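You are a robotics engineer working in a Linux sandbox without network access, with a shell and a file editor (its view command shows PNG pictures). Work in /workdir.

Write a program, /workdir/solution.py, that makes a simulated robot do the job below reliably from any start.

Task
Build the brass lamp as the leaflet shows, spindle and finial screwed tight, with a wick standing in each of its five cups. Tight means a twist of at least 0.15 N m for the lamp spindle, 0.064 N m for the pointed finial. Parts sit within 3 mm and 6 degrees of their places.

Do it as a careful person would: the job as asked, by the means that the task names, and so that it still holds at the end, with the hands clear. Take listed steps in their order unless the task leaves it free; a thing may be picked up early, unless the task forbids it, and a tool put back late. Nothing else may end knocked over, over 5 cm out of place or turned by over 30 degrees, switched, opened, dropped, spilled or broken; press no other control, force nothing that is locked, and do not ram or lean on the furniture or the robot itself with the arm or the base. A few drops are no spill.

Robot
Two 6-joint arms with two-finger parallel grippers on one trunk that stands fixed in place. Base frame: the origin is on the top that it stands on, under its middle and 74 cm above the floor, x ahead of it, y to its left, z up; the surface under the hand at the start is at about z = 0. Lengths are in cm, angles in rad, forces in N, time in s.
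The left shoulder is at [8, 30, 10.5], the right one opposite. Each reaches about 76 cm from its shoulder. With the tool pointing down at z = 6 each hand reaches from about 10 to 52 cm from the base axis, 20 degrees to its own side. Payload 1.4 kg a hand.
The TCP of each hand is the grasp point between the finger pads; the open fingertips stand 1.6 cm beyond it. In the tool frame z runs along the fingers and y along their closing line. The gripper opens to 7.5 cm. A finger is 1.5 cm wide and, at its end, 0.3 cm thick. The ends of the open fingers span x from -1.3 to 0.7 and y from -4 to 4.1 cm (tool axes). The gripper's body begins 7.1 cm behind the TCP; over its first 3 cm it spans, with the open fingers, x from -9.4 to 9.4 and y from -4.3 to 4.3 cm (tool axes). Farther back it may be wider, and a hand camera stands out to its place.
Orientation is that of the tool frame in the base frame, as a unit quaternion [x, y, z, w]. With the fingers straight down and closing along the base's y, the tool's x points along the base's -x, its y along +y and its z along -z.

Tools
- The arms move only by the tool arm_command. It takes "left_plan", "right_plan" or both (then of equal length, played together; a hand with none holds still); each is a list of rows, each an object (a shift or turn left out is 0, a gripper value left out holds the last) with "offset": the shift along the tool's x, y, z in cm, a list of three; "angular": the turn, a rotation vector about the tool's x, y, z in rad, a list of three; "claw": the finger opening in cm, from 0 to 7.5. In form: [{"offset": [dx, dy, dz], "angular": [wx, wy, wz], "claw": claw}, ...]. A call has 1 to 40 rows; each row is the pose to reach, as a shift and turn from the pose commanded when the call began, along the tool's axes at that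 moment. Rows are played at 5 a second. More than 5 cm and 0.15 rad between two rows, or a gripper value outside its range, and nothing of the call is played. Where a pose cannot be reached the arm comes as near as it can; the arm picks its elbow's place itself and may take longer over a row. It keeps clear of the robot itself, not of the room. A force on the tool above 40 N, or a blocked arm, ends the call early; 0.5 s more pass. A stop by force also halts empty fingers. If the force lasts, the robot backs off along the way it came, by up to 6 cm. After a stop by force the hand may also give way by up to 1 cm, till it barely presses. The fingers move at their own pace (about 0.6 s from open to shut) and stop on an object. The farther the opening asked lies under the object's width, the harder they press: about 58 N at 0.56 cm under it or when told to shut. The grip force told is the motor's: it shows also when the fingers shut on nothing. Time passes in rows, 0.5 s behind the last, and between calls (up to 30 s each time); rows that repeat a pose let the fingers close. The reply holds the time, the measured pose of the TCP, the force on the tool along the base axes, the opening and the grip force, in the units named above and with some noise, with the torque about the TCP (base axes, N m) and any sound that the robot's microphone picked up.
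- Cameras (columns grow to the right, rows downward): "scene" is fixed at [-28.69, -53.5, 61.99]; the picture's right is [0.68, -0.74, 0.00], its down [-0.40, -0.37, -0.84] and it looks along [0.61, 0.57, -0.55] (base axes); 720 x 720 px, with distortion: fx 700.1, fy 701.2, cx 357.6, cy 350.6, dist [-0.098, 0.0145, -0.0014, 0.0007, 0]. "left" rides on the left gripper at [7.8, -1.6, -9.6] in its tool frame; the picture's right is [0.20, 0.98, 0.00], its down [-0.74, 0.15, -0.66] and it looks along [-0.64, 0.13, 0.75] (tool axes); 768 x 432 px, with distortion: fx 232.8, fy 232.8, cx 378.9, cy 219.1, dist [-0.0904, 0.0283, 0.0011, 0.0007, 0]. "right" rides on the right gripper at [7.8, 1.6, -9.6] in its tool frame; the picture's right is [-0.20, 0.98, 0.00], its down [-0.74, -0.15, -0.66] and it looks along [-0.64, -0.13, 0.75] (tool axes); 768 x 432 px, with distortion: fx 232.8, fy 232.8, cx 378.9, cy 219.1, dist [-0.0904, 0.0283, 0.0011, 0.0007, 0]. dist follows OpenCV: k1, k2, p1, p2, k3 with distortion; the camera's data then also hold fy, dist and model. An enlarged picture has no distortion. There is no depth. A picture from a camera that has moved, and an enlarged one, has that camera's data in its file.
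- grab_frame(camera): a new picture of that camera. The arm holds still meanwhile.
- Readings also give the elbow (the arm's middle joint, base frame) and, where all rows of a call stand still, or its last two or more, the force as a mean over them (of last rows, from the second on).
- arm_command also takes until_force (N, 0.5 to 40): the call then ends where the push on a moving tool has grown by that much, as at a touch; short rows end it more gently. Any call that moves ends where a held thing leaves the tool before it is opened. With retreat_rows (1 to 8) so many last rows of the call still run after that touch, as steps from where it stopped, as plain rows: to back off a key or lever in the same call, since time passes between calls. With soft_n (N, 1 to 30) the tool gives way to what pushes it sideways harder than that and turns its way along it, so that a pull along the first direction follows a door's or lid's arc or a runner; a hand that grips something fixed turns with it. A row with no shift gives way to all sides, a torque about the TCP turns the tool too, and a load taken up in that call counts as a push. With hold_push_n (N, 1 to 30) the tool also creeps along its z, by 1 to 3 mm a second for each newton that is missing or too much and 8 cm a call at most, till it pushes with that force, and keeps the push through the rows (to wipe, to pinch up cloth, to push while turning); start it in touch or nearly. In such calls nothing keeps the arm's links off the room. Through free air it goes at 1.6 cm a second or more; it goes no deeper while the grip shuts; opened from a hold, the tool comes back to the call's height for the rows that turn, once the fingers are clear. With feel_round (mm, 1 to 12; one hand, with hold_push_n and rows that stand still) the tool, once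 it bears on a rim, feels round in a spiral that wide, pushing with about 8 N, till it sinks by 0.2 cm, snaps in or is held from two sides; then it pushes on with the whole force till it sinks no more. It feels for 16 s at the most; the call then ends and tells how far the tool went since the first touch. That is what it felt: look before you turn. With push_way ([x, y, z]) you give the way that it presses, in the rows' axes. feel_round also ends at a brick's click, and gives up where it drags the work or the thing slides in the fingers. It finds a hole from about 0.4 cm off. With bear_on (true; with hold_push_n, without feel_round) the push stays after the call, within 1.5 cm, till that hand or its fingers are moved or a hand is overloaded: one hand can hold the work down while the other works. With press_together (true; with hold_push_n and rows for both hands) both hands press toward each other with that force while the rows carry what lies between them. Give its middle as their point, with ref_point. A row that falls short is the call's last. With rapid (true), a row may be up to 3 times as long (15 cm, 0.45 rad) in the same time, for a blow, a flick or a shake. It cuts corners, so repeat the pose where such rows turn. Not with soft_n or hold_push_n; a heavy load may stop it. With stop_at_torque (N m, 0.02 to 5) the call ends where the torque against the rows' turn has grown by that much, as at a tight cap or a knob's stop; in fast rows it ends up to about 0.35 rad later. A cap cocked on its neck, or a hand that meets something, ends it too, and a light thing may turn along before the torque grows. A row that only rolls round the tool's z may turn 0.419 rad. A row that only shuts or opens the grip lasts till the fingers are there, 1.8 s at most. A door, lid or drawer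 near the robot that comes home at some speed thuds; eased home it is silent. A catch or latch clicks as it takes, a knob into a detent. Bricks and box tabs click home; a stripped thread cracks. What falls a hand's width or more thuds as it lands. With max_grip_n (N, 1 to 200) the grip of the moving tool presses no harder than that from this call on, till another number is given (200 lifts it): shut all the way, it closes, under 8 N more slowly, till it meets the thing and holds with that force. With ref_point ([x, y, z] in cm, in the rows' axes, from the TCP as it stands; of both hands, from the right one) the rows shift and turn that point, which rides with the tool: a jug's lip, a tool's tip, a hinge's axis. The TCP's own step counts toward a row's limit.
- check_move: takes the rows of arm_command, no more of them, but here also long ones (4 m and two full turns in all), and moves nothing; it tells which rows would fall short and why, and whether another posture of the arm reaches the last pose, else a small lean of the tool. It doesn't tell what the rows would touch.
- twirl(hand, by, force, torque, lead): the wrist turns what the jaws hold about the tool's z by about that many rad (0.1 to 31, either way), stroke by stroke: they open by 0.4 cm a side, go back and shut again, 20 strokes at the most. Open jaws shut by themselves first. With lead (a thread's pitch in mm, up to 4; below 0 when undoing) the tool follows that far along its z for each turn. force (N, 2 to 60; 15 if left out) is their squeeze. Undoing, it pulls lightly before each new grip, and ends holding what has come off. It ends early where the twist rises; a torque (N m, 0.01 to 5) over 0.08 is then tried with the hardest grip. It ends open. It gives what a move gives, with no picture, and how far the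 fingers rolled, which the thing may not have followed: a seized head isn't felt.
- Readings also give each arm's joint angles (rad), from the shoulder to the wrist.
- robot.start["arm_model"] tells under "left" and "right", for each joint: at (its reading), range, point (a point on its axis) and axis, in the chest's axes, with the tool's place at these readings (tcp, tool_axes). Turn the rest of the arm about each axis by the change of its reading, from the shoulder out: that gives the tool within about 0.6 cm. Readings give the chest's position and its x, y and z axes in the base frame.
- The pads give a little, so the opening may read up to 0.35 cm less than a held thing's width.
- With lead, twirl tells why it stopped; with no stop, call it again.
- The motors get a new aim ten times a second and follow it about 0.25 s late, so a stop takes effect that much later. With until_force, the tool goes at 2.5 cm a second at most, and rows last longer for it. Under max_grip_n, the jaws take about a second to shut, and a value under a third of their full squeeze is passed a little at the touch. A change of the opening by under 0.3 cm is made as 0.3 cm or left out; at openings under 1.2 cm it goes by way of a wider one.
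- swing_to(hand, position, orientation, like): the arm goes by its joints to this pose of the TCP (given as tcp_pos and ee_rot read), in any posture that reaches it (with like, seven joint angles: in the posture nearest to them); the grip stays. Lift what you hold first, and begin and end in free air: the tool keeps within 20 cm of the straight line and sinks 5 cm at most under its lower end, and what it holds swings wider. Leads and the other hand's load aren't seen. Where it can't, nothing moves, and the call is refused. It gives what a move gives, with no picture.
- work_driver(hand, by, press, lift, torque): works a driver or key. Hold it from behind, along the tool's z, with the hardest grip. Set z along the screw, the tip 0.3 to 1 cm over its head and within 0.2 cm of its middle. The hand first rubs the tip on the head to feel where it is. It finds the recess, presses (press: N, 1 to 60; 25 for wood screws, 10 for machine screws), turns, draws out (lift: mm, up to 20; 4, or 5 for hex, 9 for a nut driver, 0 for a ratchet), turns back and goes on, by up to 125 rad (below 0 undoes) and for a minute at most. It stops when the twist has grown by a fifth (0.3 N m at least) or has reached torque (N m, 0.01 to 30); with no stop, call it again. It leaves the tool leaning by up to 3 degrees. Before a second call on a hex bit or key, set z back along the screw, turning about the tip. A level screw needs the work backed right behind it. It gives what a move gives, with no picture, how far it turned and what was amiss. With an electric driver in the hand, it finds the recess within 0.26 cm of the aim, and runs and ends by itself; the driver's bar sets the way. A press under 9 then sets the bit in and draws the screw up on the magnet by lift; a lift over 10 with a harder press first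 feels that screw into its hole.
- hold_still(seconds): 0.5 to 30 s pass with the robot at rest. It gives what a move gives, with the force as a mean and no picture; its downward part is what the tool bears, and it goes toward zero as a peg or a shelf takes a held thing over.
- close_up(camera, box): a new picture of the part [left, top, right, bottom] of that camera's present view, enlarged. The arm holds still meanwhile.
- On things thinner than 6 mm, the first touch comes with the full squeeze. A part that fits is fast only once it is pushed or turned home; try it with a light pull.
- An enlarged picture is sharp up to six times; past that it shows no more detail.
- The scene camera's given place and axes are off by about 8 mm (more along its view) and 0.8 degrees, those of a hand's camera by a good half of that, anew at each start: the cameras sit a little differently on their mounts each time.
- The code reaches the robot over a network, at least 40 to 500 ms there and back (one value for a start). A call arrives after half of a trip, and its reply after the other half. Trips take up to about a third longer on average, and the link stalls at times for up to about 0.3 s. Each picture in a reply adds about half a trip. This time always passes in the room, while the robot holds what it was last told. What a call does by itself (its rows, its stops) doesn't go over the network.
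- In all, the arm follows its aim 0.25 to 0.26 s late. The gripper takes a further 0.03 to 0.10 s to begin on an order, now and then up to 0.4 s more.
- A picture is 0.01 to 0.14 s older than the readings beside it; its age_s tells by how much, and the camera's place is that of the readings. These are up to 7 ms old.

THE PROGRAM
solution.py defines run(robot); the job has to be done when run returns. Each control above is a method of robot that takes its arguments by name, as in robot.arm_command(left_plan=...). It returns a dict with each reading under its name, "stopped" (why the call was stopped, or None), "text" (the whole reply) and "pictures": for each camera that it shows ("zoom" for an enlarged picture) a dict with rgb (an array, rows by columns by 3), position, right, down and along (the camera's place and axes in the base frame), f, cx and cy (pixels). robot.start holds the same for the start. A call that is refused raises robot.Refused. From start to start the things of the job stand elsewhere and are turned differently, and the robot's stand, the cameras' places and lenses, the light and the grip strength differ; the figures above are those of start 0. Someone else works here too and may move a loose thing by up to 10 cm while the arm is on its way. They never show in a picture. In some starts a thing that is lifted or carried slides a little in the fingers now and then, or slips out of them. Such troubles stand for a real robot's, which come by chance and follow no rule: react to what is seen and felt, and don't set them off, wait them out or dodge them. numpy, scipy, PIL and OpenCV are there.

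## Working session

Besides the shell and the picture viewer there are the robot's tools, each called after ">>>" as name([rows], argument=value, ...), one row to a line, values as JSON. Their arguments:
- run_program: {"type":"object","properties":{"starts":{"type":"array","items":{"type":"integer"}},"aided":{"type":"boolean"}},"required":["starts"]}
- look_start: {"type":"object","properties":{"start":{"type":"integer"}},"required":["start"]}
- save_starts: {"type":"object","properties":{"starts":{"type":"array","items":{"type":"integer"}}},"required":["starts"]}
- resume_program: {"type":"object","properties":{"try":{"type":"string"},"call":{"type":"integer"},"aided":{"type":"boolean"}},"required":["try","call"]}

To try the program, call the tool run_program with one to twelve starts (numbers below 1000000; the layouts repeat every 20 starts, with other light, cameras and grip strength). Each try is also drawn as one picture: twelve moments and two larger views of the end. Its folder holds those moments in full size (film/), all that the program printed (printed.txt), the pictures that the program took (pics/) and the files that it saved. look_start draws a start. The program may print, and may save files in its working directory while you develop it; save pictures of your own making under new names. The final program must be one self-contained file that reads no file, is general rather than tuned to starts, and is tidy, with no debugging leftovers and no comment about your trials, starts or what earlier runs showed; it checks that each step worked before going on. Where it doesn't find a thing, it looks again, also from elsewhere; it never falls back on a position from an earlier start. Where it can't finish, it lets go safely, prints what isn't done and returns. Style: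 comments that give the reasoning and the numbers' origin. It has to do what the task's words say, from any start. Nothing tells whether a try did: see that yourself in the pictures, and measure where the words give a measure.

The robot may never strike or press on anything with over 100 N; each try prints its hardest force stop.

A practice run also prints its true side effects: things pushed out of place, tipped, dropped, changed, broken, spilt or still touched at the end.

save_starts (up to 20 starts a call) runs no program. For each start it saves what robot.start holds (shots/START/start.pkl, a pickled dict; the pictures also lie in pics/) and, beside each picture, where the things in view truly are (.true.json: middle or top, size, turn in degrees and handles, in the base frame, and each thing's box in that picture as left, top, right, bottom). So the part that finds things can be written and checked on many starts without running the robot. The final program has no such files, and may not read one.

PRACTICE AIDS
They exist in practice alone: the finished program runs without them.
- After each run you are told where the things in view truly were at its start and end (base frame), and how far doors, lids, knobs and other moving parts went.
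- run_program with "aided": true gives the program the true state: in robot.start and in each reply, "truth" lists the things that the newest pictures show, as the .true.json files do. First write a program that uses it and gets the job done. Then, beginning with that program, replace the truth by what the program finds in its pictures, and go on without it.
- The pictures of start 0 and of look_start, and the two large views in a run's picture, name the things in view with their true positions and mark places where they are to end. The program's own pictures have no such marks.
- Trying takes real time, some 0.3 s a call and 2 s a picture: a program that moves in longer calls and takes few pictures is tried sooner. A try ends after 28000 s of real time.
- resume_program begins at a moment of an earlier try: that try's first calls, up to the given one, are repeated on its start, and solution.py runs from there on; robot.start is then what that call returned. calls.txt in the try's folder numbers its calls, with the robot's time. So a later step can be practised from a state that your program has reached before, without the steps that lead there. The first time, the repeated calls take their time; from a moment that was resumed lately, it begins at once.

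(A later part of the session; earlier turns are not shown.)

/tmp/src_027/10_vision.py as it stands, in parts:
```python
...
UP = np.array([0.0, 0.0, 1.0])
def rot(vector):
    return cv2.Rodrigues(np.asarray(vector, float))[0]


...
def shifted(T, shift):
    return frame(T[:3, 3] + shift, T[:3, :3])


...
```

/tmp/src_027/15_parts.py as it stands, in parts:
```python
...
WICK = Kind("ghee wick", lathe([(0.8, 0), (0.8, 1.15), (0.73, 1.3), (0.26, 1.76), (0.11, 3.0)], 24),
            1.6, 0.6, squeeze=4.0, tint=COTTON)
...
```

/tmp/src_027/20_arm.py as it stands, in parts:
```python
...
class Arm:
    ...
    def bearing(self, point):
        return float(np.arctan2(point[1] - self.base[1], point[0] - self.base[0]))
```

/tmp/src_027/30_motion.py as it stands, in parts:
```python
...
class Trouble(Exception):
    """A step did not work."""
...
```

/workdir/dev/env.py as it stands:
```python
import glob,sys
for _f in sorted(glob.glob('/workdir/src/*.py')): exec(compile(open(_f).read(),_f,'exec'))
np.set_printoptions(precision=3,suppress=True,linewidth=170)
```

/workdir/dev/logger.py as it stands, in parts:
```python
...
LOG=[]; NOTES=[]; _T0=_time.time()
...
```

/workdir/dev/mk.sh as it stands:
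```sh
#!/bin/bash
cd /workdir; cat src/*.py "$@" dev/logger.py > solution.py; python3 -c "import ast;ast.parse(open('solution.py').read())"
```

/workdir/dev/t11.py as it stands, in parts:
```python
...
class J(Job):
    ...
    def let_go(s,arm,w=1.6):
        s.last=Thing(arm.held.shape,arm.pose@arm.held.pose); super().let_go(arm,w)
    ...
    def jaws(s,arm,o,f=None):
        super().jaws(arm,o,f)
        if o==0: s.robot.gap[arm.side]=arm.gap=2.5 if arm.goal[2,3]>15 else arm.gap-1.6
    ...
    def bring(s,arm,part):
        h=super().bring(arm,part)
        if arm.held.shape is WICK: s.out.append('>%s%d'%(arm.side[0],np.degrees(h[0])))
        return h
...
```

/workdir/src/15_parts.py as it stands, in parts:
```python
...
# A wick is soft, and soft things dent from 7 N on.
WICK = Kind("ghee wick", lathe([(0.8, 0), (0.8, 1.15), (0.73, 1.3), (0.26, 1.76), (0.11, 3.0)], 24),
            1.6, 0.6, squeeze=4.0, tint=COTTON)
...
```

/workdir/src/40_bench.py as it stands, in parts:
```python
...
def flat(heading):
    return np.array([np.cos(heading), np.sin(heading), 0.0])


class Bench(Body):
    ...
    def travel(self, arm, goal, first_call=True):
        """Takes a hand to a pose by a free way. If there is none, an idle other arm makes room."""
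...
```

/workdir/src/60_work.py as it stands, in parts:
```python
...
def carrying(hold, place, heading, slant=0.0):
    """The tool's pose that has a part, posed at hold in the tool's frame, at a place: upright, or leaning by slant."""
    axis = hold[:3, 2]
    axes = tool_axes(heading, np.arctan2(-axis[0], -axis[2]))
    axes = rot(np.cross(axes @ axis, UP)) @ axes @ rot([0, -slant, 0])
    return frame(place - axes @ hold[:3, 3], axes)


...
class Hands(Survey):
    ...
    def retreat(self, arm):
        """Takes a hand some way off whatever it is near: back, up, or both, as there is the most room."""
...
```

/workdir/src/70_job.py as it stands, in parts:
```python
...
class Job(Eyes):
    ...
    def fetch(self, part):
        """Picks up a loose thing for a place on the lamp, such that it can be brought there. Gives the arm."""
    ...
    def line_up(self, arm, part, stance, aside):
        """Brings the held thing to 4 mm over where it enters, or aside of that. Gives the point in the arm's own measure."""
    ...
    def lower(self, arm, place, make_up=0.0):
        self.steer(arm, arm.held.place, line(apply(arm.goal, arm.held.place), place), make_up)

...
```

```bash
cd /workdir; export OMP_NUM_THREADS=1; cat > dev/e31.py <<'E'
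_Job=Job
class Job(_Job):
    PLAN=[('rim',(-0.55,0)),('drop',7.4),('rim',(0,0.55)),('drop',7.0),('rim',(0.55,0))]
    seen=[]; bad=None
    def put_on(self,part):
        if part.shape is WICK and part not in self.seen:
            self.seen.append(part); how,arg=self.PLAN[len(self.seen)-1]
            arm=self.worker=self.fetch(part); self.note('SABOTAGE',how,arg)
            if how=='drop':
                way=arm.bearing(self.foot[:3,3])+self.chance.uniform(-.5,.5); p=self.foot[:3,3]-arg*flat(way)+9*UP
                self.travel(arm,carrying(arm.held.pose,p+10.5*UP-.6*flat(way),way))
                self.jaws(arm,3.0); self.jaws(arm,0.0,4.0); raise Trouble('dropped')
            stance=self.bring(arm,part); top=self.line_up(arm,part,stance,arg); self.lower(arm,top-0.1*UP,0.35)
            self.releases[part]=arm,shifted(arm.pose,-.4*UP-rot(stance[0]*UP)@[arg[0]*.5,arg[1]*.5,0]),arm.held
            self.let_go(arm,1.0); self.built.append(part); self.retreat(arm); return
        return super().put_on(part)
    def note(self,*w):
        if w[0]=='seated' and w[1]=='ghee wick':
            t=[(u['centre'],u['tilt']) for u in LOG[-1][2].get('truth') or [] if u['name']=='ghee wick' and u['centre'][2]>10]
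            super().note('SEATED',w[2] and (w[2][1].round(2),round(w[2][2],1)),[(round(c[2],1),a) for c,a in t])
        super().note(*w)
E
dev/mk.sh dev/e31.py; timeout 300 python3 dev/t11.py 10 2>&1 | tail -2 | cut -c1-400
```

```text
10 39s sim 659 checks 53 W drip -2/46 (4.2) bell -55/46 (1.6) W vase -5/34 (2.1) flut 59/34 (0.2) wide 39/29 (0.2) lotu 4/34 (0.2) W five 56/46 (0.2) W lamp 121/46 sweep t54 108 W W poin -53/46 sweep t46 120 ghee -60/34 >l-23 W ghee -64/34 >l-27 W ghee -4/46 >r49 W ghee -13/38 >r59 ghee -25/38 >r52
```

>>> run_program(starts=[90,89], aided=true)

```text
start 90: the program ran to its end; ended at 2512 s after 1317 calls; force stops 0; side effects: none; picture: runs/028_start90/film.png
truly, at the start (base frame, cm): lamp foot middle [34.9, 11.9, 9.2], turned -6.0 degrees; drip dish middle [35.5, 41.9, 1.2], turned -90.0 degrees; bell piece middle [25.5, 27.5, 1.5], turned -90.0 degrees; vase piece middle [37.5, 27.0, 2.0], turned -90.0 degrees; fluted ball middle [24.7, 43.5, 1.4], turned -90.0 degrees; wide ring middle [25.3, 35.5, 1.0], turned -90.0 degrees; lotus piece middle [33.0, 32.3, 1.5], turned -90.0 degrees; five-cup oil dish middle [34.2, -19.4, 1.1], turned -95.0 degrees; ghee wick middle [24.9, -2.8, 1.9], turned 85.0 degrees; ghee wick middle [24.4, -7.8, 1.9], turned 85.0 degrees; ghee wick middle [24.0, -12.7, 1.9], turned 85.0 degrees; ghee wick middle [23.6, -17.7, 1.9], turned 85.0 degrees; ghee wick middle [23.2, -22.7, 1.9], turned 85.0 degrees; lamp spindle middle [38.4, -5.4, 2.6], turned 85.0 degrees; pointed finial middle [31.9, -4.9, 2.4], turned 85.0 degrees; red tray middle [31.5, 35.5, 0.6], turned -90.0 degrees
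truly, at the end (base frame, cm): lamp foot middle [34.9, 11.9, 9.2], turned -5.0 degrees; drip dish middle [34.9, 11.9, 4.0], turned -121.0 degrees; bell piece middle [34.9, 11.9, 5.9], turned -165.0 degrees; vase piece middle [34.9, 11.9, 8.6], turned -115.0 degrees; fluted ball middle [34.9, 11.8, 11.2], turned 176.0 degrees; wide ring middle [34.9, 11.9, 12.8], turned -92.0 degrees; lotus piece middle [34.9, 11.9, 14.5], turned -129.0 degrees; five-cup oil dish middle [35.2, 12.3, 16.3], turned -24.0 degrees; ghee wick middle [37.0, 16.6, 17.8], turned 133.0 degrees; ghee wick middle [29.7, 9.7, 17.2], turned -158.0 degrees; ghee wick middle [40.0, 11.4, 17.8], turned 151.0 degrees; ghee wick middle [31.0, 15.4, 17.8], turned 163.0 degrees; ghee wick middle [35.9, 6.8, 17.8], turned 118.0 degrees; lamp spindle middle [34.9, 11.9, 19.1], turned -13.0 degrees; pointed finial middle [34.9, 11.9, 22.4], turned 104.0 degrees; red tray middle [31.5, 35.5, 0.6], turned -90.0 degrees
458 768s BLOCKED lamp spindle
479 799s BLOCKED lamp spindle
Trouble with the pointed finial: the lamp is not where it was.
665 1286s LAMP [34.49 11.24  0.  ] 0.65
832 1702s SABOTAGE rim (-0.55, 0)
849 1729s SEATED (array([-0.07,  0.02,  0.22]), 1.0) [(17.2, 85)]
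868 1761s SABOTAGE drop 7.40
872 1768s HEARD heard: thud
Trouble with the ghee wick: dropped.
892 1800s FOUND ghee wick [25.88 20.17  0.85] 89.38
933 1870s SEATED (array([0.04, 0.1 , 0.12]), 1.8) [(17.2, 85), (17.8, 0)]
952 1903s SABOTAGE rim (0, 0.55)
969 1930s SEATED (array([-0.01,  0.14,  0.16]), 0.4) [(17.2, 85), (17.8, 0), (17.8, 0)]
984 1955s SABOTAGE drop 7.00
988 1962s HEARD heard: thud
Trouble with the ghee wick: dropped.
1007 1991s FOUND ghee wick [28.24  2.28  0.87] 92.40
1007 1991s REARRANGE ghee wick [28.24  2.28  0.87] 92.40 0.00 0.00 0.00
1043 2049s DOWN ghee wick [26.54 27.45  2.36] -30.00 22.06
1063 2085s FOUND ghee wick [26.32 27.39  2.06] 3.04
1101 2156s SEATED (array([-0.01,  0.09,  0.04]), 0.5) [(17.2, 85), (17.8, 0), (17.8, 0), (17.8, 0)]
1101 2156s REARRANGE ghee wick [25.88 20.17  0.85] 89.38 -0.30 0.60 0.00
1122 2192s DOWN ghee wick [26.52 33.32  2.95] -30.00 20.87
1142 2224s FOUND ghee wick [26.23 33.12  2.07] 0.40
1162 2266s SABOTAGE rim (0.55, 0)
1179 2292s SEATED (array([-0.14, -0.04,  0.1 ]), 3.0) [(17.2, 85), (17.2, 84), (17.8, 0), (17.8, 0), (17.8, 0)]
1181 2292s SEATED None [(17.2, 85), (17.2, 84), (17.8, 0), (17.8, 0), (17.8, 0)]
1186 2302s SEATED None [(17.2, 85), (17.2, 84), (17.8, 0), (17.8, 0), (17.8, 0)]
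1191 2308s SEATED None [(17.2, 85), (17.2, 84), (17.8, 0), (17.8, 0), (17.8, 0)]
Trouble with the ghee wick: the ghee wick is not where it should be.
1200 2325s BACK 1.54
1207 2334s DOWN ghee wick [33.94 29.41  2.84] 34.00 1.37
1227 2367s FOUND ghee wick [35.3  29.37  1.24] 90.97
1227 2367s REARRANGE ghee wick [35.3  29.37  1.24] 90.97 0.00 0.00 0.00
1248 2406s DOWN ghee wick [36.61 35.54  2.35] 46.00 30.30
1268 2437s FOUND ghee wick [36.87 35.61  2.04] 1.08
1305 2496s SEATED (array([-0.05,  0.11,  0.11]), 1.0) [(17.8, 0), (17.2, 84), (17.8, 0), (17.8, 0), (17.8, 0)]
1307 2496s SEATED (array([0.03, 0.11, 0.09]), 0.5) [(17.8, 0), (17.2, 84), (17.8, 0), (17.8, 0), (17.8, 0)]
1309 2496s SEATED (array([-0.01,  0.13,  0.1 ]), 0.6) [(17.8, 0), (17.2, 84), (17.8, 0), (17.8, 0), (17.8, 0)]
1311 2496s SEATED (array([0.03, 0.14, 0.11]), 0.7) [(17.8, 0), (17.2, 84), (17.8, 0), (17.8, 0), (17.8, 0)]
1311 2496s DONE
The lamp is built.
calls 1317 sim 2512 real 5664 cpu 278

start 89: the program ran to its end; ended at 2330 s after 1223 calls; force stops 0; side effects: none; picture: runs/028_start89/film.png
truly, at the start (base frame, cm): lamp foot middle [29.8, 6.8, 9.2], turned -92.0 degrees; drip dish middle [34.0, 37.6, 1.2], turned -88.0 degrees; bell piece middle [24.5, 22.8, 1.5], turned -88.0 degrees; vase piece middle [36.5, 22.7, 2.0], turned -88.0 degrees; fluted ball middle [23.2, 38.8, 1.4], turned -88.0 degrees; wide ring middle [24.0, 30.8, 1.0], turned -88.0 degrees; lotus piece middle [31.8, 27.9, 1.5], turned -88.0 degrees; five-cup oil dish middle [32.7, -27.6, 1.1], turned -98.0 degrees; ghee wick middle [24.3, -10.5, 1.9], turned 82.0 degrees; ghee wick middle [23.6, -15.4, 1.9], turned 82.0 degrees; ghee wick middle [22.9, -20.4, 1.9], turned 82.0 degrees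; ghee wick middle [22.2, -25.3, 1.9], turned 82.0 degrees; lamp spindle middle [37.6, -13.8, 2.6], turned 82.0 degrees; pointed finial middle [31.2, -12.9, 2.4], turned 82.0 degrees; red tray middle [30.2, 31.0, 0.6], turned -88.0 degrees; red tray middle [30.0, -21.4, 0.6], turned -98.0 degrees
truly, at the end (base frame, cm): lamp foot middle [29.7, 6.8, 9.2], turned -92.0 degrees; drip dish middle [29.7, 6.8, 4.0], turned -138.0 degrees; bell piece middle [29.7, 6.8, 5.9], turned -63.0 degrees; vase piece middle [29.7, 6.9, 8.6], turned -129.0 degrees; fluted ball middle [29.7, 6.9, 11.2], turned -100.0 degrees; wide ring middle [29.7, 6.9, 12.8], turned 174.0 degrees; lotus piece middle [29.7, 6.9, 14.5], turned -130.0 degrees; five-cup oil dish middle [30.1, 7.1, 16.3], turned -53.0 degrees; ghee wick middle [33.7, 10.1, 17.8], turned 114.0 degrees; ghee wick middle [28.0, 11.9, 17.8], turned 108.0 degrees; ghee wick middle [33.8, 4.0, 17.8], turned 160.0 degrees; ghee wick middle [27.5, 1.3, 17.2], turned -83.0 degrees; ghee wick middle [24.5, 6.6, 17.8], turned 114.0 degrees; lamp spindle middle [29.7, 6.8, 19.1], turned 103.0 degrees; pointed finial middle [29.7, 6.8, 22.4], turned 92.0 degrees; red tray middle [30.2, 31.0, 0.6], turned -88.0 degrees
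268 463s BLOCKED fluted ball
283 488s BLOCKED fluted ball
398 678s STOP arm_command stopped in row 7 (right hand): the held thing left the tool; the commanded pose is now the
Trouble with the five-cup oil dish: stopped in row 7 (right hand): the held thing left the tool; the commanded pose is now the measured one.
416 704s FOUND five-cup oil dish [ 31.74 -26.94   1.1 ] 0.30
Trouble with the ghee wick: the lamp is not where it was.
817 1653s LAMP [28.77  7.15  0.  ] 0.62
860 1723s SEATED (array([-0.28, -0.08,  0.33]), 1.6) [(17.8, 52)]
865 1731s SEATED None [(17.8, 52)]
870 1738s SEATED (array([-0.15, -0.2 ,  0.38]), 1.1) [(17.8, 52)]
Trouble with the ghee wick: the ghee wick is not where it should be.
878 1753s BACK 1.54
885 1762s DOWN ghee wick [33.94 29.39  2.7 ] 30.00 1.27
905 1796s FOUND ghee wick [33.85 29.45  2.05] 2.78
942 1861s SEATED (array([0.14, 0.1 , 0.15]), 0.4) [(17.8, 0)]
961 1893s SABOTAGE drop 7.40
965 1901s HEARD heard: thud
Trouble with the ghee wick: dropped.
984 1931s FOUND ghee wick [23.95 -3.56  1.55] 1.67
1022 1995s SEATED (array([0.13, 0.03, 0.13]), 0.4) [(17.8, 0), (17.8, 0)]
1042 2029s SABOTAGE rim (0, 0.55)
1059 2055s SEATED (array([0.13, 0.12, 0.11]), 0.6) [(17.8, 0), (17.8, 0), (17.8, 0)]
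1074 2080s SABOTAGE drop 7.00
1078 2088s HEARD heard: thud
Trouble with the ghee wick: dropped.
1097 2119s FOUND ghee wick [19.14 -1.79  0.98] 88.67
1136 2193s SEATED (array([-0.14,  0.11,  0.08]), 2.9) [(17.8, 0), (17.8, 0), (17.8, 0), (17.8, 0)]
1136 2193s REARRANGE ghee wick [19.14 -1.79  0.98] 88.67 0.00 0.00 0.00
1156 2224s DOWN ghee wick [ 15.04 -11.36   2.08] -30.00 17.58
1176 2257s FOUND ghee wick [ 14.9  -11.69   1.52] 2.48
1192 2286s SABOTAGE rim (0.55, 0)
1209 2310s SEATED (array([ 0.13, -0.06,  0.05]), 0.3) [(17.8, 0), (17.8, 0), (17.8, 0), (17.2, 83), (17.8, 0)]
1211 2310s SEATED (array([0.11, 0.08, 0.11]), 0.8) [(17.8, 0), (17.8, 0), (17.8, 0), (17.2, 83), (17.8, 0)]
1213 2310s SEATED (array([ 0.19, -0.03,  0.11]), 3.2) [(17.8, 0), (17.8, 0), (17.8, 0), (17.2, 83), (17.8, 0)]
1215 2310s SEATED (array([0.13, 0.12, 0.09]), 0.5) [(17.8, 0), (17.8, 0), (17.8, 0), (17.2, 83), (17.8, 0)]
1217 2310s SEATED (array([-0.13,  0.09,  0.07]), 2.9) [(17.8, 0), (17.8, 0), (17.8, 0), (17.2, 83), (17.8, 0)]
1217 2310s DONE
The lamp is built.
calls 1223 sim 2330 real 5262 cpu 233
```

```bash
cd /workdir; awk '$1>=790 && $1<=872' runs/028_start89/notes.txt | grep -v " near " | cut -c1-230; echo; awk '$1>=630 && $1<=668' runs/028_start90/notes.txt | grep -v " near " | cut -c1-230
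```

```text
817 1653s LAMP [28.77  7.15  0.  ] 0.62
817 1653s watch
819 1658s there right 264 0.92 [-0.09 -0.15  0.1 ]
823 1664s there left 243 0.93 [ 0.05 -0.29 -0.12]
827 1673s there right 72 0.87 [-0.14 -0.09  0.07]
827 1673s grasp ghee wick [-78.73  34.  ]
829 1673s place ghee wick [-0.05  0.01  0.01 -0.01] [0.79] [134]
831 1678s place ghee wick [ 0.02  0.04  0.06 -0.01] [0.61] [136]
837 1690s hold ghee wick [ 0.01  0.05  0.   -0.01 -0.11  0.01 -0.05] [0.99] [86] 1.51
838 1690s there right 72 0.78 [-0.15 -0.03  0.16]
841 1697s hold ghee wick [ 0.01 -0.   -0.02  0.    0.01  0.   -0.03] [0.98] [87] 1.51
844 1699s lamp ghee wick [ 0.08 -0.   -0.09  0.    0.04 -0.    0.01 -0.07 -0.11 -0.01  0.01  0.06 -0.02 -0.06] [0.92 0.95 0.77 0.66] [ 88 122  55 108]
849 1708s lamp ghee wick [-0.17  0.02  0.26 -0.    0.    0.    0.01 -0.02 -0.01 -0.   -0.    0.03 -0.11 -0.02] [1.   0.97 0.52 0.69] [ 87 118  63 110]
849 1708s off [ 0.24 -0.3   0.38] 0.27
853 1713s lamp ghee wick [ 0.03 -0.   -0.04  0.   -0.02 -0.    0.    0.06  0.06  0.03  0.    0.09 -0.03  0.02] [0.99 0.97 0.59 0.71] [ 87 120  62 108]
853 1713s off [ 0.   -0.1   0.33] 0.56
856 1717s lamp ghee wick [ 0.02 -0.02 -0.16 -0.01  0.02  0.    0.01  0.   -0.02 -0.07  0.    0.08 -0.01 -0.1 ] [1.   0.96 0.68 0.77] [ 62 118  20 103]
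856 1717s wick [-0.09 -0.03 -0.3 ] 0.53
860 1723s lamp ghee wick [-0.28 -0.08  0.33 -0.03  0.01  0.03  0.04 -0.03 -0.    0.11  0.09 -0.09] [0.48 0.   0.95 0.   0.95 1.   1.   0.36 0.   0.89 0.7  0.86 1.   0.77] [ 86   0  19   0 122  15  16  88   0  66  43 103  55  39]
860 1723s SEATED (array([-0.28, -0.08,  0.33]), 1.6) [(17.8, 52)]
860 1723s seated ghee wick (array([33.11, 10.05, 16.55]), array([-0.28, -0.08,  0.33]), 1.5601583616925532)
862 1726s there right 225 0.93 [-0.08 -0.05  0.  ]
865 1731s lamp ghee wick [ 0.07  0.23  0.19 -0.05  0.01 -0.03 -0.   -0.03  0.03  0.    0.    0.  ] [0.33 0.   0.65 0.82 0.93 1.   0.95] [90  0 29 47 44 73 20]
865 1731s SEATED None [(17.8, 52)]
865 1731s seated ghee wick None
867 1734s there left 235 0.96 [-0.08  0.04  0.01]
870 1738s lamp ghee wick [-0.15 -0.2   0.38  0.02 -0.01  0.   -0.09  0.11  0.01  0.    0.    0.  ] [0.58 0.   0.53 0.32 0.75 0.99 0.51] [95  0 23 41 84 69 39]
870 1738s SEATED (array([-0.15, -0.2 ,  0.38]), 1.1) [(17.8, 52)]
870 1738s seated ghee wick (array([33.16, 10.16, 16.74]), array([-0.15, -0.2 ,  0.38]), 1.1320971392805608)
870 1738s Trouble the ghee wick is not where it should be
872 1741s there left 177 0.90 [-0.03  0.16 -0.  ]

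633 1237s there right 197 0.94 [ 0.04  0.3  -0.02]
637 1244s there right 69 0.00 [ 0. -0. -0.]
637 1244s there right 69 0.00 [ 0. -0. -0.]
637 1244s Trouble the lamp is not where it was
665 1286s LAMP [34.49 11.24  0.  ] 0.65
665 1286s watch
667 1291s there right 232 0.89 [-0.05  0.07  0.06]
```

```bash
cd /workdir && ls src dev && wc -l src/* && ls runs | tail -12
```

```text
dev:
aid.py
ba.py
cases.py
e1.py
e10.py
e2.py
e20.py
e3.py
e30.py
e31.py
e4.py
e5.py
e6.py
e7.py
e8.py
e9.py
ent.py
env.py
err3.py
fake.py
final.py
fitk.py
fr.py
fr2.py
jt.py
kin0.py
lg.py
lib0.py
load.py
logger.py
mk.sh
mont.py
off.py
ph.py
pm.py
rec.py
replay.py
res.py
sfm.py
state.py
sub.py
t1.py
t10.py
t11.py
t12.py
t13.py
t14.py
t2.py
t20.py
t21.py
t22.py
t23.py
t24.py
t25.py
t26.py
t27.py
t28.py
t29.py
t3.py
t30.py
t31.py
t32.py
t33.py
t34.py
t4.py
t5.py
t6.py
t7.py
t8.py
t9.py
tr.py
true5.pkl

src:
00_head.py
10_vision.py
15_parts.py
20_arm.py
25_room.py
30_motion.py
40_bench.py
50_survey.py
60_work.py
65_lamp.py
70_job.py
    22 src/00_head.py
   308 src/10_vision.py
   142 src/15_parts.py
   133 src/20_arm.py
   160 src/25_room.py
   197 src/30_motion.py
   142 src/40_bench.py
   396 src/50_survey.py
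   328 src/60_work.py
   158 src/65_lamp.py
   448 src/70_job.py
  2434 total
026_start102
026_start82
027_start108
027_start109
027_start110
027_start111
027_start112
027_start113
027_start114
027_start115
028_start89
028_start90
```

```bash
cd /workdir && cat src/65_lamp.py
```

```text
# --------------------------------------------------------------------------- measuring at the lamp
class Eyes(Hands):
    def watch(self, worker, poses, part):
        """Puts the other hand where it leaves the worker room for these poses and its camera sees a part's
        place across the worker's line of sight in the last of them."""
        arm, top = self.other(worker), self.foot[:3, 3] + ROD_TOP * UP
        heading, hand, before = heading_of(poses[-1]), hand_balls(worker, 5.0)[::2], arm.goal[:3, 3]
        room = np.vstack([np.vstack([moved_balls(T, hand), link_balls(worker, q)])
                          for T, q in ((T, worker.joints_for(T)) for T in poses) if q is not None])

        def across(T):
            way = (top - (T @ arm.mount())[:3, 3]) * [1, 1, 0]
            hidden = part.shape is WICK and self.behind_top(arm, T, apply(self.foot, part.place + CUP_RIM * UP))
            return abs(np.cross(flat(heading), way)[2]) / norm(way) - 0.5 * hidden

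        def wish(T):
            """Square to the worker's line of sight, near, and not where the hand is now."""
            return across(T) - norm(T[:3, 3] - top) / 50 + min(norm(T[:3, 3] - before), 6.0) / 30
        if arm.watching and across(arm.goal) > 0.6 and ball_gap(self.space(worker).other, room) > 4.5:
            return
        self.note("watch")
        self.jaws(arm, 7.5, 200)
        heights = ROD_TOP + 1.5, ROD_TOP + 7
        self.go_to_first(arm, self.viewpoints(arm, box_points(top, 4.0, -3, 4), (20, 38), heights, wish, room))
        arm.watching = True

    def fit_lamp(self, views, marks, part, pose, spread, yaws=(0.0,), afresh=False):
        """Fits the lamp's place and turn, by some of its things (marks), together with one part.
        pose(x, lamp) is that part's pose for parameters x of the given spread. Gives x, the lamp's
        pose as the first view has it, and the support of the part and of the marks in each view."""
        size, shapes = len(spread), [part] + [t.shape for t in marks]
        sights = [(view, shape) for view in views for shape in shapes]
        local = [inverse(self.foot) @ t.pose for t in marks]
        whole = [(t.shape, inverse(self.foot) @ t.pose) for t in self.lamp()]

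        def lamp(x):
            return shifted(self.foot, x[size:size + 3]) @ frame(R=rot(x[size + 3] * UP))

        def poses(x):
            # The two arms' own measures of the room differ by some millimetres, in odd postures by a centimetre.
            cameras = [inverse(shifted(view.pose, k * x[-3:])) for k, view in enumerate(views)]
            return [C @ T for C in cameras for T in [pose(x[:size], lamp(x))] + [lamp(x) @ L for L in local]]

        def blinds(x, k):
            first, now = k - k % len(shapes), poses(x)
            foot = now[first + 1] @ inverse(local[0])
            return [(part, now[first])] + [(shape, foot @ L) for shape, L in whole]

        def tally(fit):
            """The outline points with an edge by them, and all of them: of the part and of the marks, in each view."""
            counts = np.reshape([fit.support * fit.points, fit.points], (2, len(views), -1))
            return (np.c_[n[:, 0], n[:, 1:].sum(1)] for n in counts)

        def fit_from(yaw, reaches, shift, skew):
            fit = Fit(sights, poses, np.r_[np.zeros(size + 3), yaw, np.zeros(3)], np.r_[spread, [0.2] * 3, 0.1, [0.25] * 3],
                      reaches, x=np.r_[np.zeros(size), shift, yaw, skew], blinds=blinds)
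            good, count = tally(fit)
            weight = np.minimum(40 / np.maximum(count, 1), 1)  # a short outline matters as much as a long one
            fit.share = (good * weight).sum() / max((count * weight).sum(), 40)
            return fit
        arm, still = views[0].arm, np.zeros(3)
        fit = best_fit(fit_from(yaw, reaches, still, arm.skew) for yaw in yaws for reaches in (NARROW, WIDE))
        if len(views) > 1:
            if afresh or fit.share < 0.6:
                # From more than its radius off, one edge of the rod is taken for the other. The second view
                # may well begin so far off, and the first tells little along its own line of sight.
                ahead = flat(np.arctan2(*(self.foot - views[0].pose)[1::-1, 3]))
                yaw = min(yaws, key=lambda yaw: abs(yaw - fit.x[size + 3]))
                x, skews = np.r_[np.zeros(size + 3), yaw, still], [arm.skew, still]
                for k, ((view, shape), C) in enumerate(zip(sights, poses(x))):
                    if view is views[1] and shape.tint is not None:
                        moved = best_shift(view, shape, C, 1.4 / norm(C[:3, 3]), blinds(x, k))[0]
                        skews.append(view.pose[:3, :3] @ (C - moved)[:3, 3])
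                others = [fit_from(yaw, WIDE, along * ahead, skew) for along in (0.0, -0.6, 0.6) for skew in skews]
                # Upright edges in the room behind can pass for the rod's, so a far move has to earn its keep.
                fit = max([fit] + others, key=lambda fit: fit.share - 0.1 * (norm(fit.x[size:size + 2]) + norm(fit.x[-3:])))
            arm.skew = fit.x[-3:]
        self.note("lamp", part.name, fit.x, fit.support, fit.points)
        self.drawn(sights, poses(fit.x))
        good, count = tally(fit)
        return fit.x[:size], lamp(fit.x), *(good / np.maximum(count, 15)).T

    def follow_lamp(self, pose):
        self.foot = shifted(pose, -pose[2, 3] * UP)

    def aim(self, arm, target, marks, afresh=False):
        """Measures, with both cameras, the held part's hold and where a point of the lamp (given in the
        foot's frame) lies in this arm's own measure."""
        held = arm.held
        if self.lost(arm):
            raise Trouble("the %s is not between the fingers" % held.shape.name)
        points = np.vstack([apply(arm.pose, held.points[::4]), box_points(apply(self.foot, target), 0.8, -2.5, 0)]
                           + [t.points[::4] for t in marks if t.shape is OIL_DISH])
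        views = [self.look(a, points, 0.4).trusting() for a in (arm, self.other(arm))]
        for again in (False, True):
            x, lamp, own, seen = self.fit_lamp(views, marks, held.shape, lambda x, _: arm.pose @ slid(held, x),
                                               [0.15, 0.04, 0.15, 0.015, held.shape.swing / 2, 0.015, 0.1], afresh=afresh)
            if own[0] > CLEAR + 0.1 or again:
                break
            self.check_hold(arm)  # it may have slid
        if seen.max() < CLEAR:
            raise self.lamp_gone()
        held.pose = slid(held, x)
        self.follow_lamp(lamp)
        return apply(lamp, target)

    def inspect(self, arms, part, above=0.0, turned_by=(0.0,)):
        """Where a part of the lamp is, in the first arm's measure, how far that is off its place (cm) and
        how far it leans (degrees); None if it is not seen there. above: how much higher it is expected."""
        lamp = self.lamp()
        own = lamp[2 + self.built.index(part)]
        marks = [t for t in lamp if t is not own and t.shape is not WICK and t.points[:, 2].max() > own.place[2] - 3.0]
        whole_dish = part.shape is WICK or len(turned_by) > 1
        points = np.vstack([own.points[::4], own.points[::4] + above * UP, box_points(own.place, 1.5, -2.0, 0)]
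                           + [t.points[::4] for t in marks if t.shape is OIL_DISH and whole_dish])
        views = [self.look(arm, points, 0.6).trusting() for arm in arms]

        def pose(x, lamp):
            return lamp @ shifted(part.pose, above * UP) @ nudge(np.r_[x, 0])
        x, lamp, seen, _ = self.fit_lamp(views, marks, part.shape, pose, [0.15, 0.15, 0.3, 0.04, 0.04], turned_by)
        if seen.max() < CLEAR:
            return None
        self.follow_lamp(lamp)
        return pose(x, lamp)[:3, 3], x[:3] + above * UP, float(np.degrees(norm(x[3:])))

    def view_lamp(self, arm, part):
        """Takes a hand to a new place from which it sees a part of the lamp."""
        place, before = apply(self.foot, part.place), arm.goal[:3, 3]
        self.jaws(arm, 7.5, 200)
        level = max(place[2], 7)
        self.go_to_first(arm, self.viewpoints(arm, box_points(place, 3.5, -1.5, 4), (15, 26), (level + 1, level + 7),
                                              lambda T: min(norm(T[:3, 3] - before), 10) - norm(T[:3, 3] - place) / 3))

    def find_lamp(self):
        """Finds the lamp anew. It may be anywhere near, so both hands look from their own sides."""
        self.stand_back()
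        views = []
        for arm in (self.left, self.right):
            views += self.first_looks(arm, FIRST_LOOKS[[2, 3, 5]])
            self.park(arm)
        self.refresh(views)
        self.find_foot(views)
        lamp = self.lamp()
        for view in views:
            view.blinds = view.blinds[:2]

        def pose(x):
            return shifted(self.foot, [x[0], x[1], 0]) @ frame(R=rot(x[2] * UP))

        def poses(x):
            return [inverse(view.pose) @ pose(x) @ inverse(self.foot) @ t.pose for view in views for t in lamp]
        fit = best_fit(Fit([(view, t.shape) for view in views for t in lamp], poses, [0, 0, yaw], [1.0, 1.0, 0.2],
                           (10, 6, 4, 3), count=60) for yaw in np.radians([0, -18, 18, 36]))
        self.foot, self.astray, self.releases = pose(fit.x), False, {}
        self.loose = [t for t in self.loose if norm(t.middle[:2] - self.foot[:2, 3]) > FOOT.radius]
        self.note("LAMP", self.foot[:3, 3], fit.share)
```

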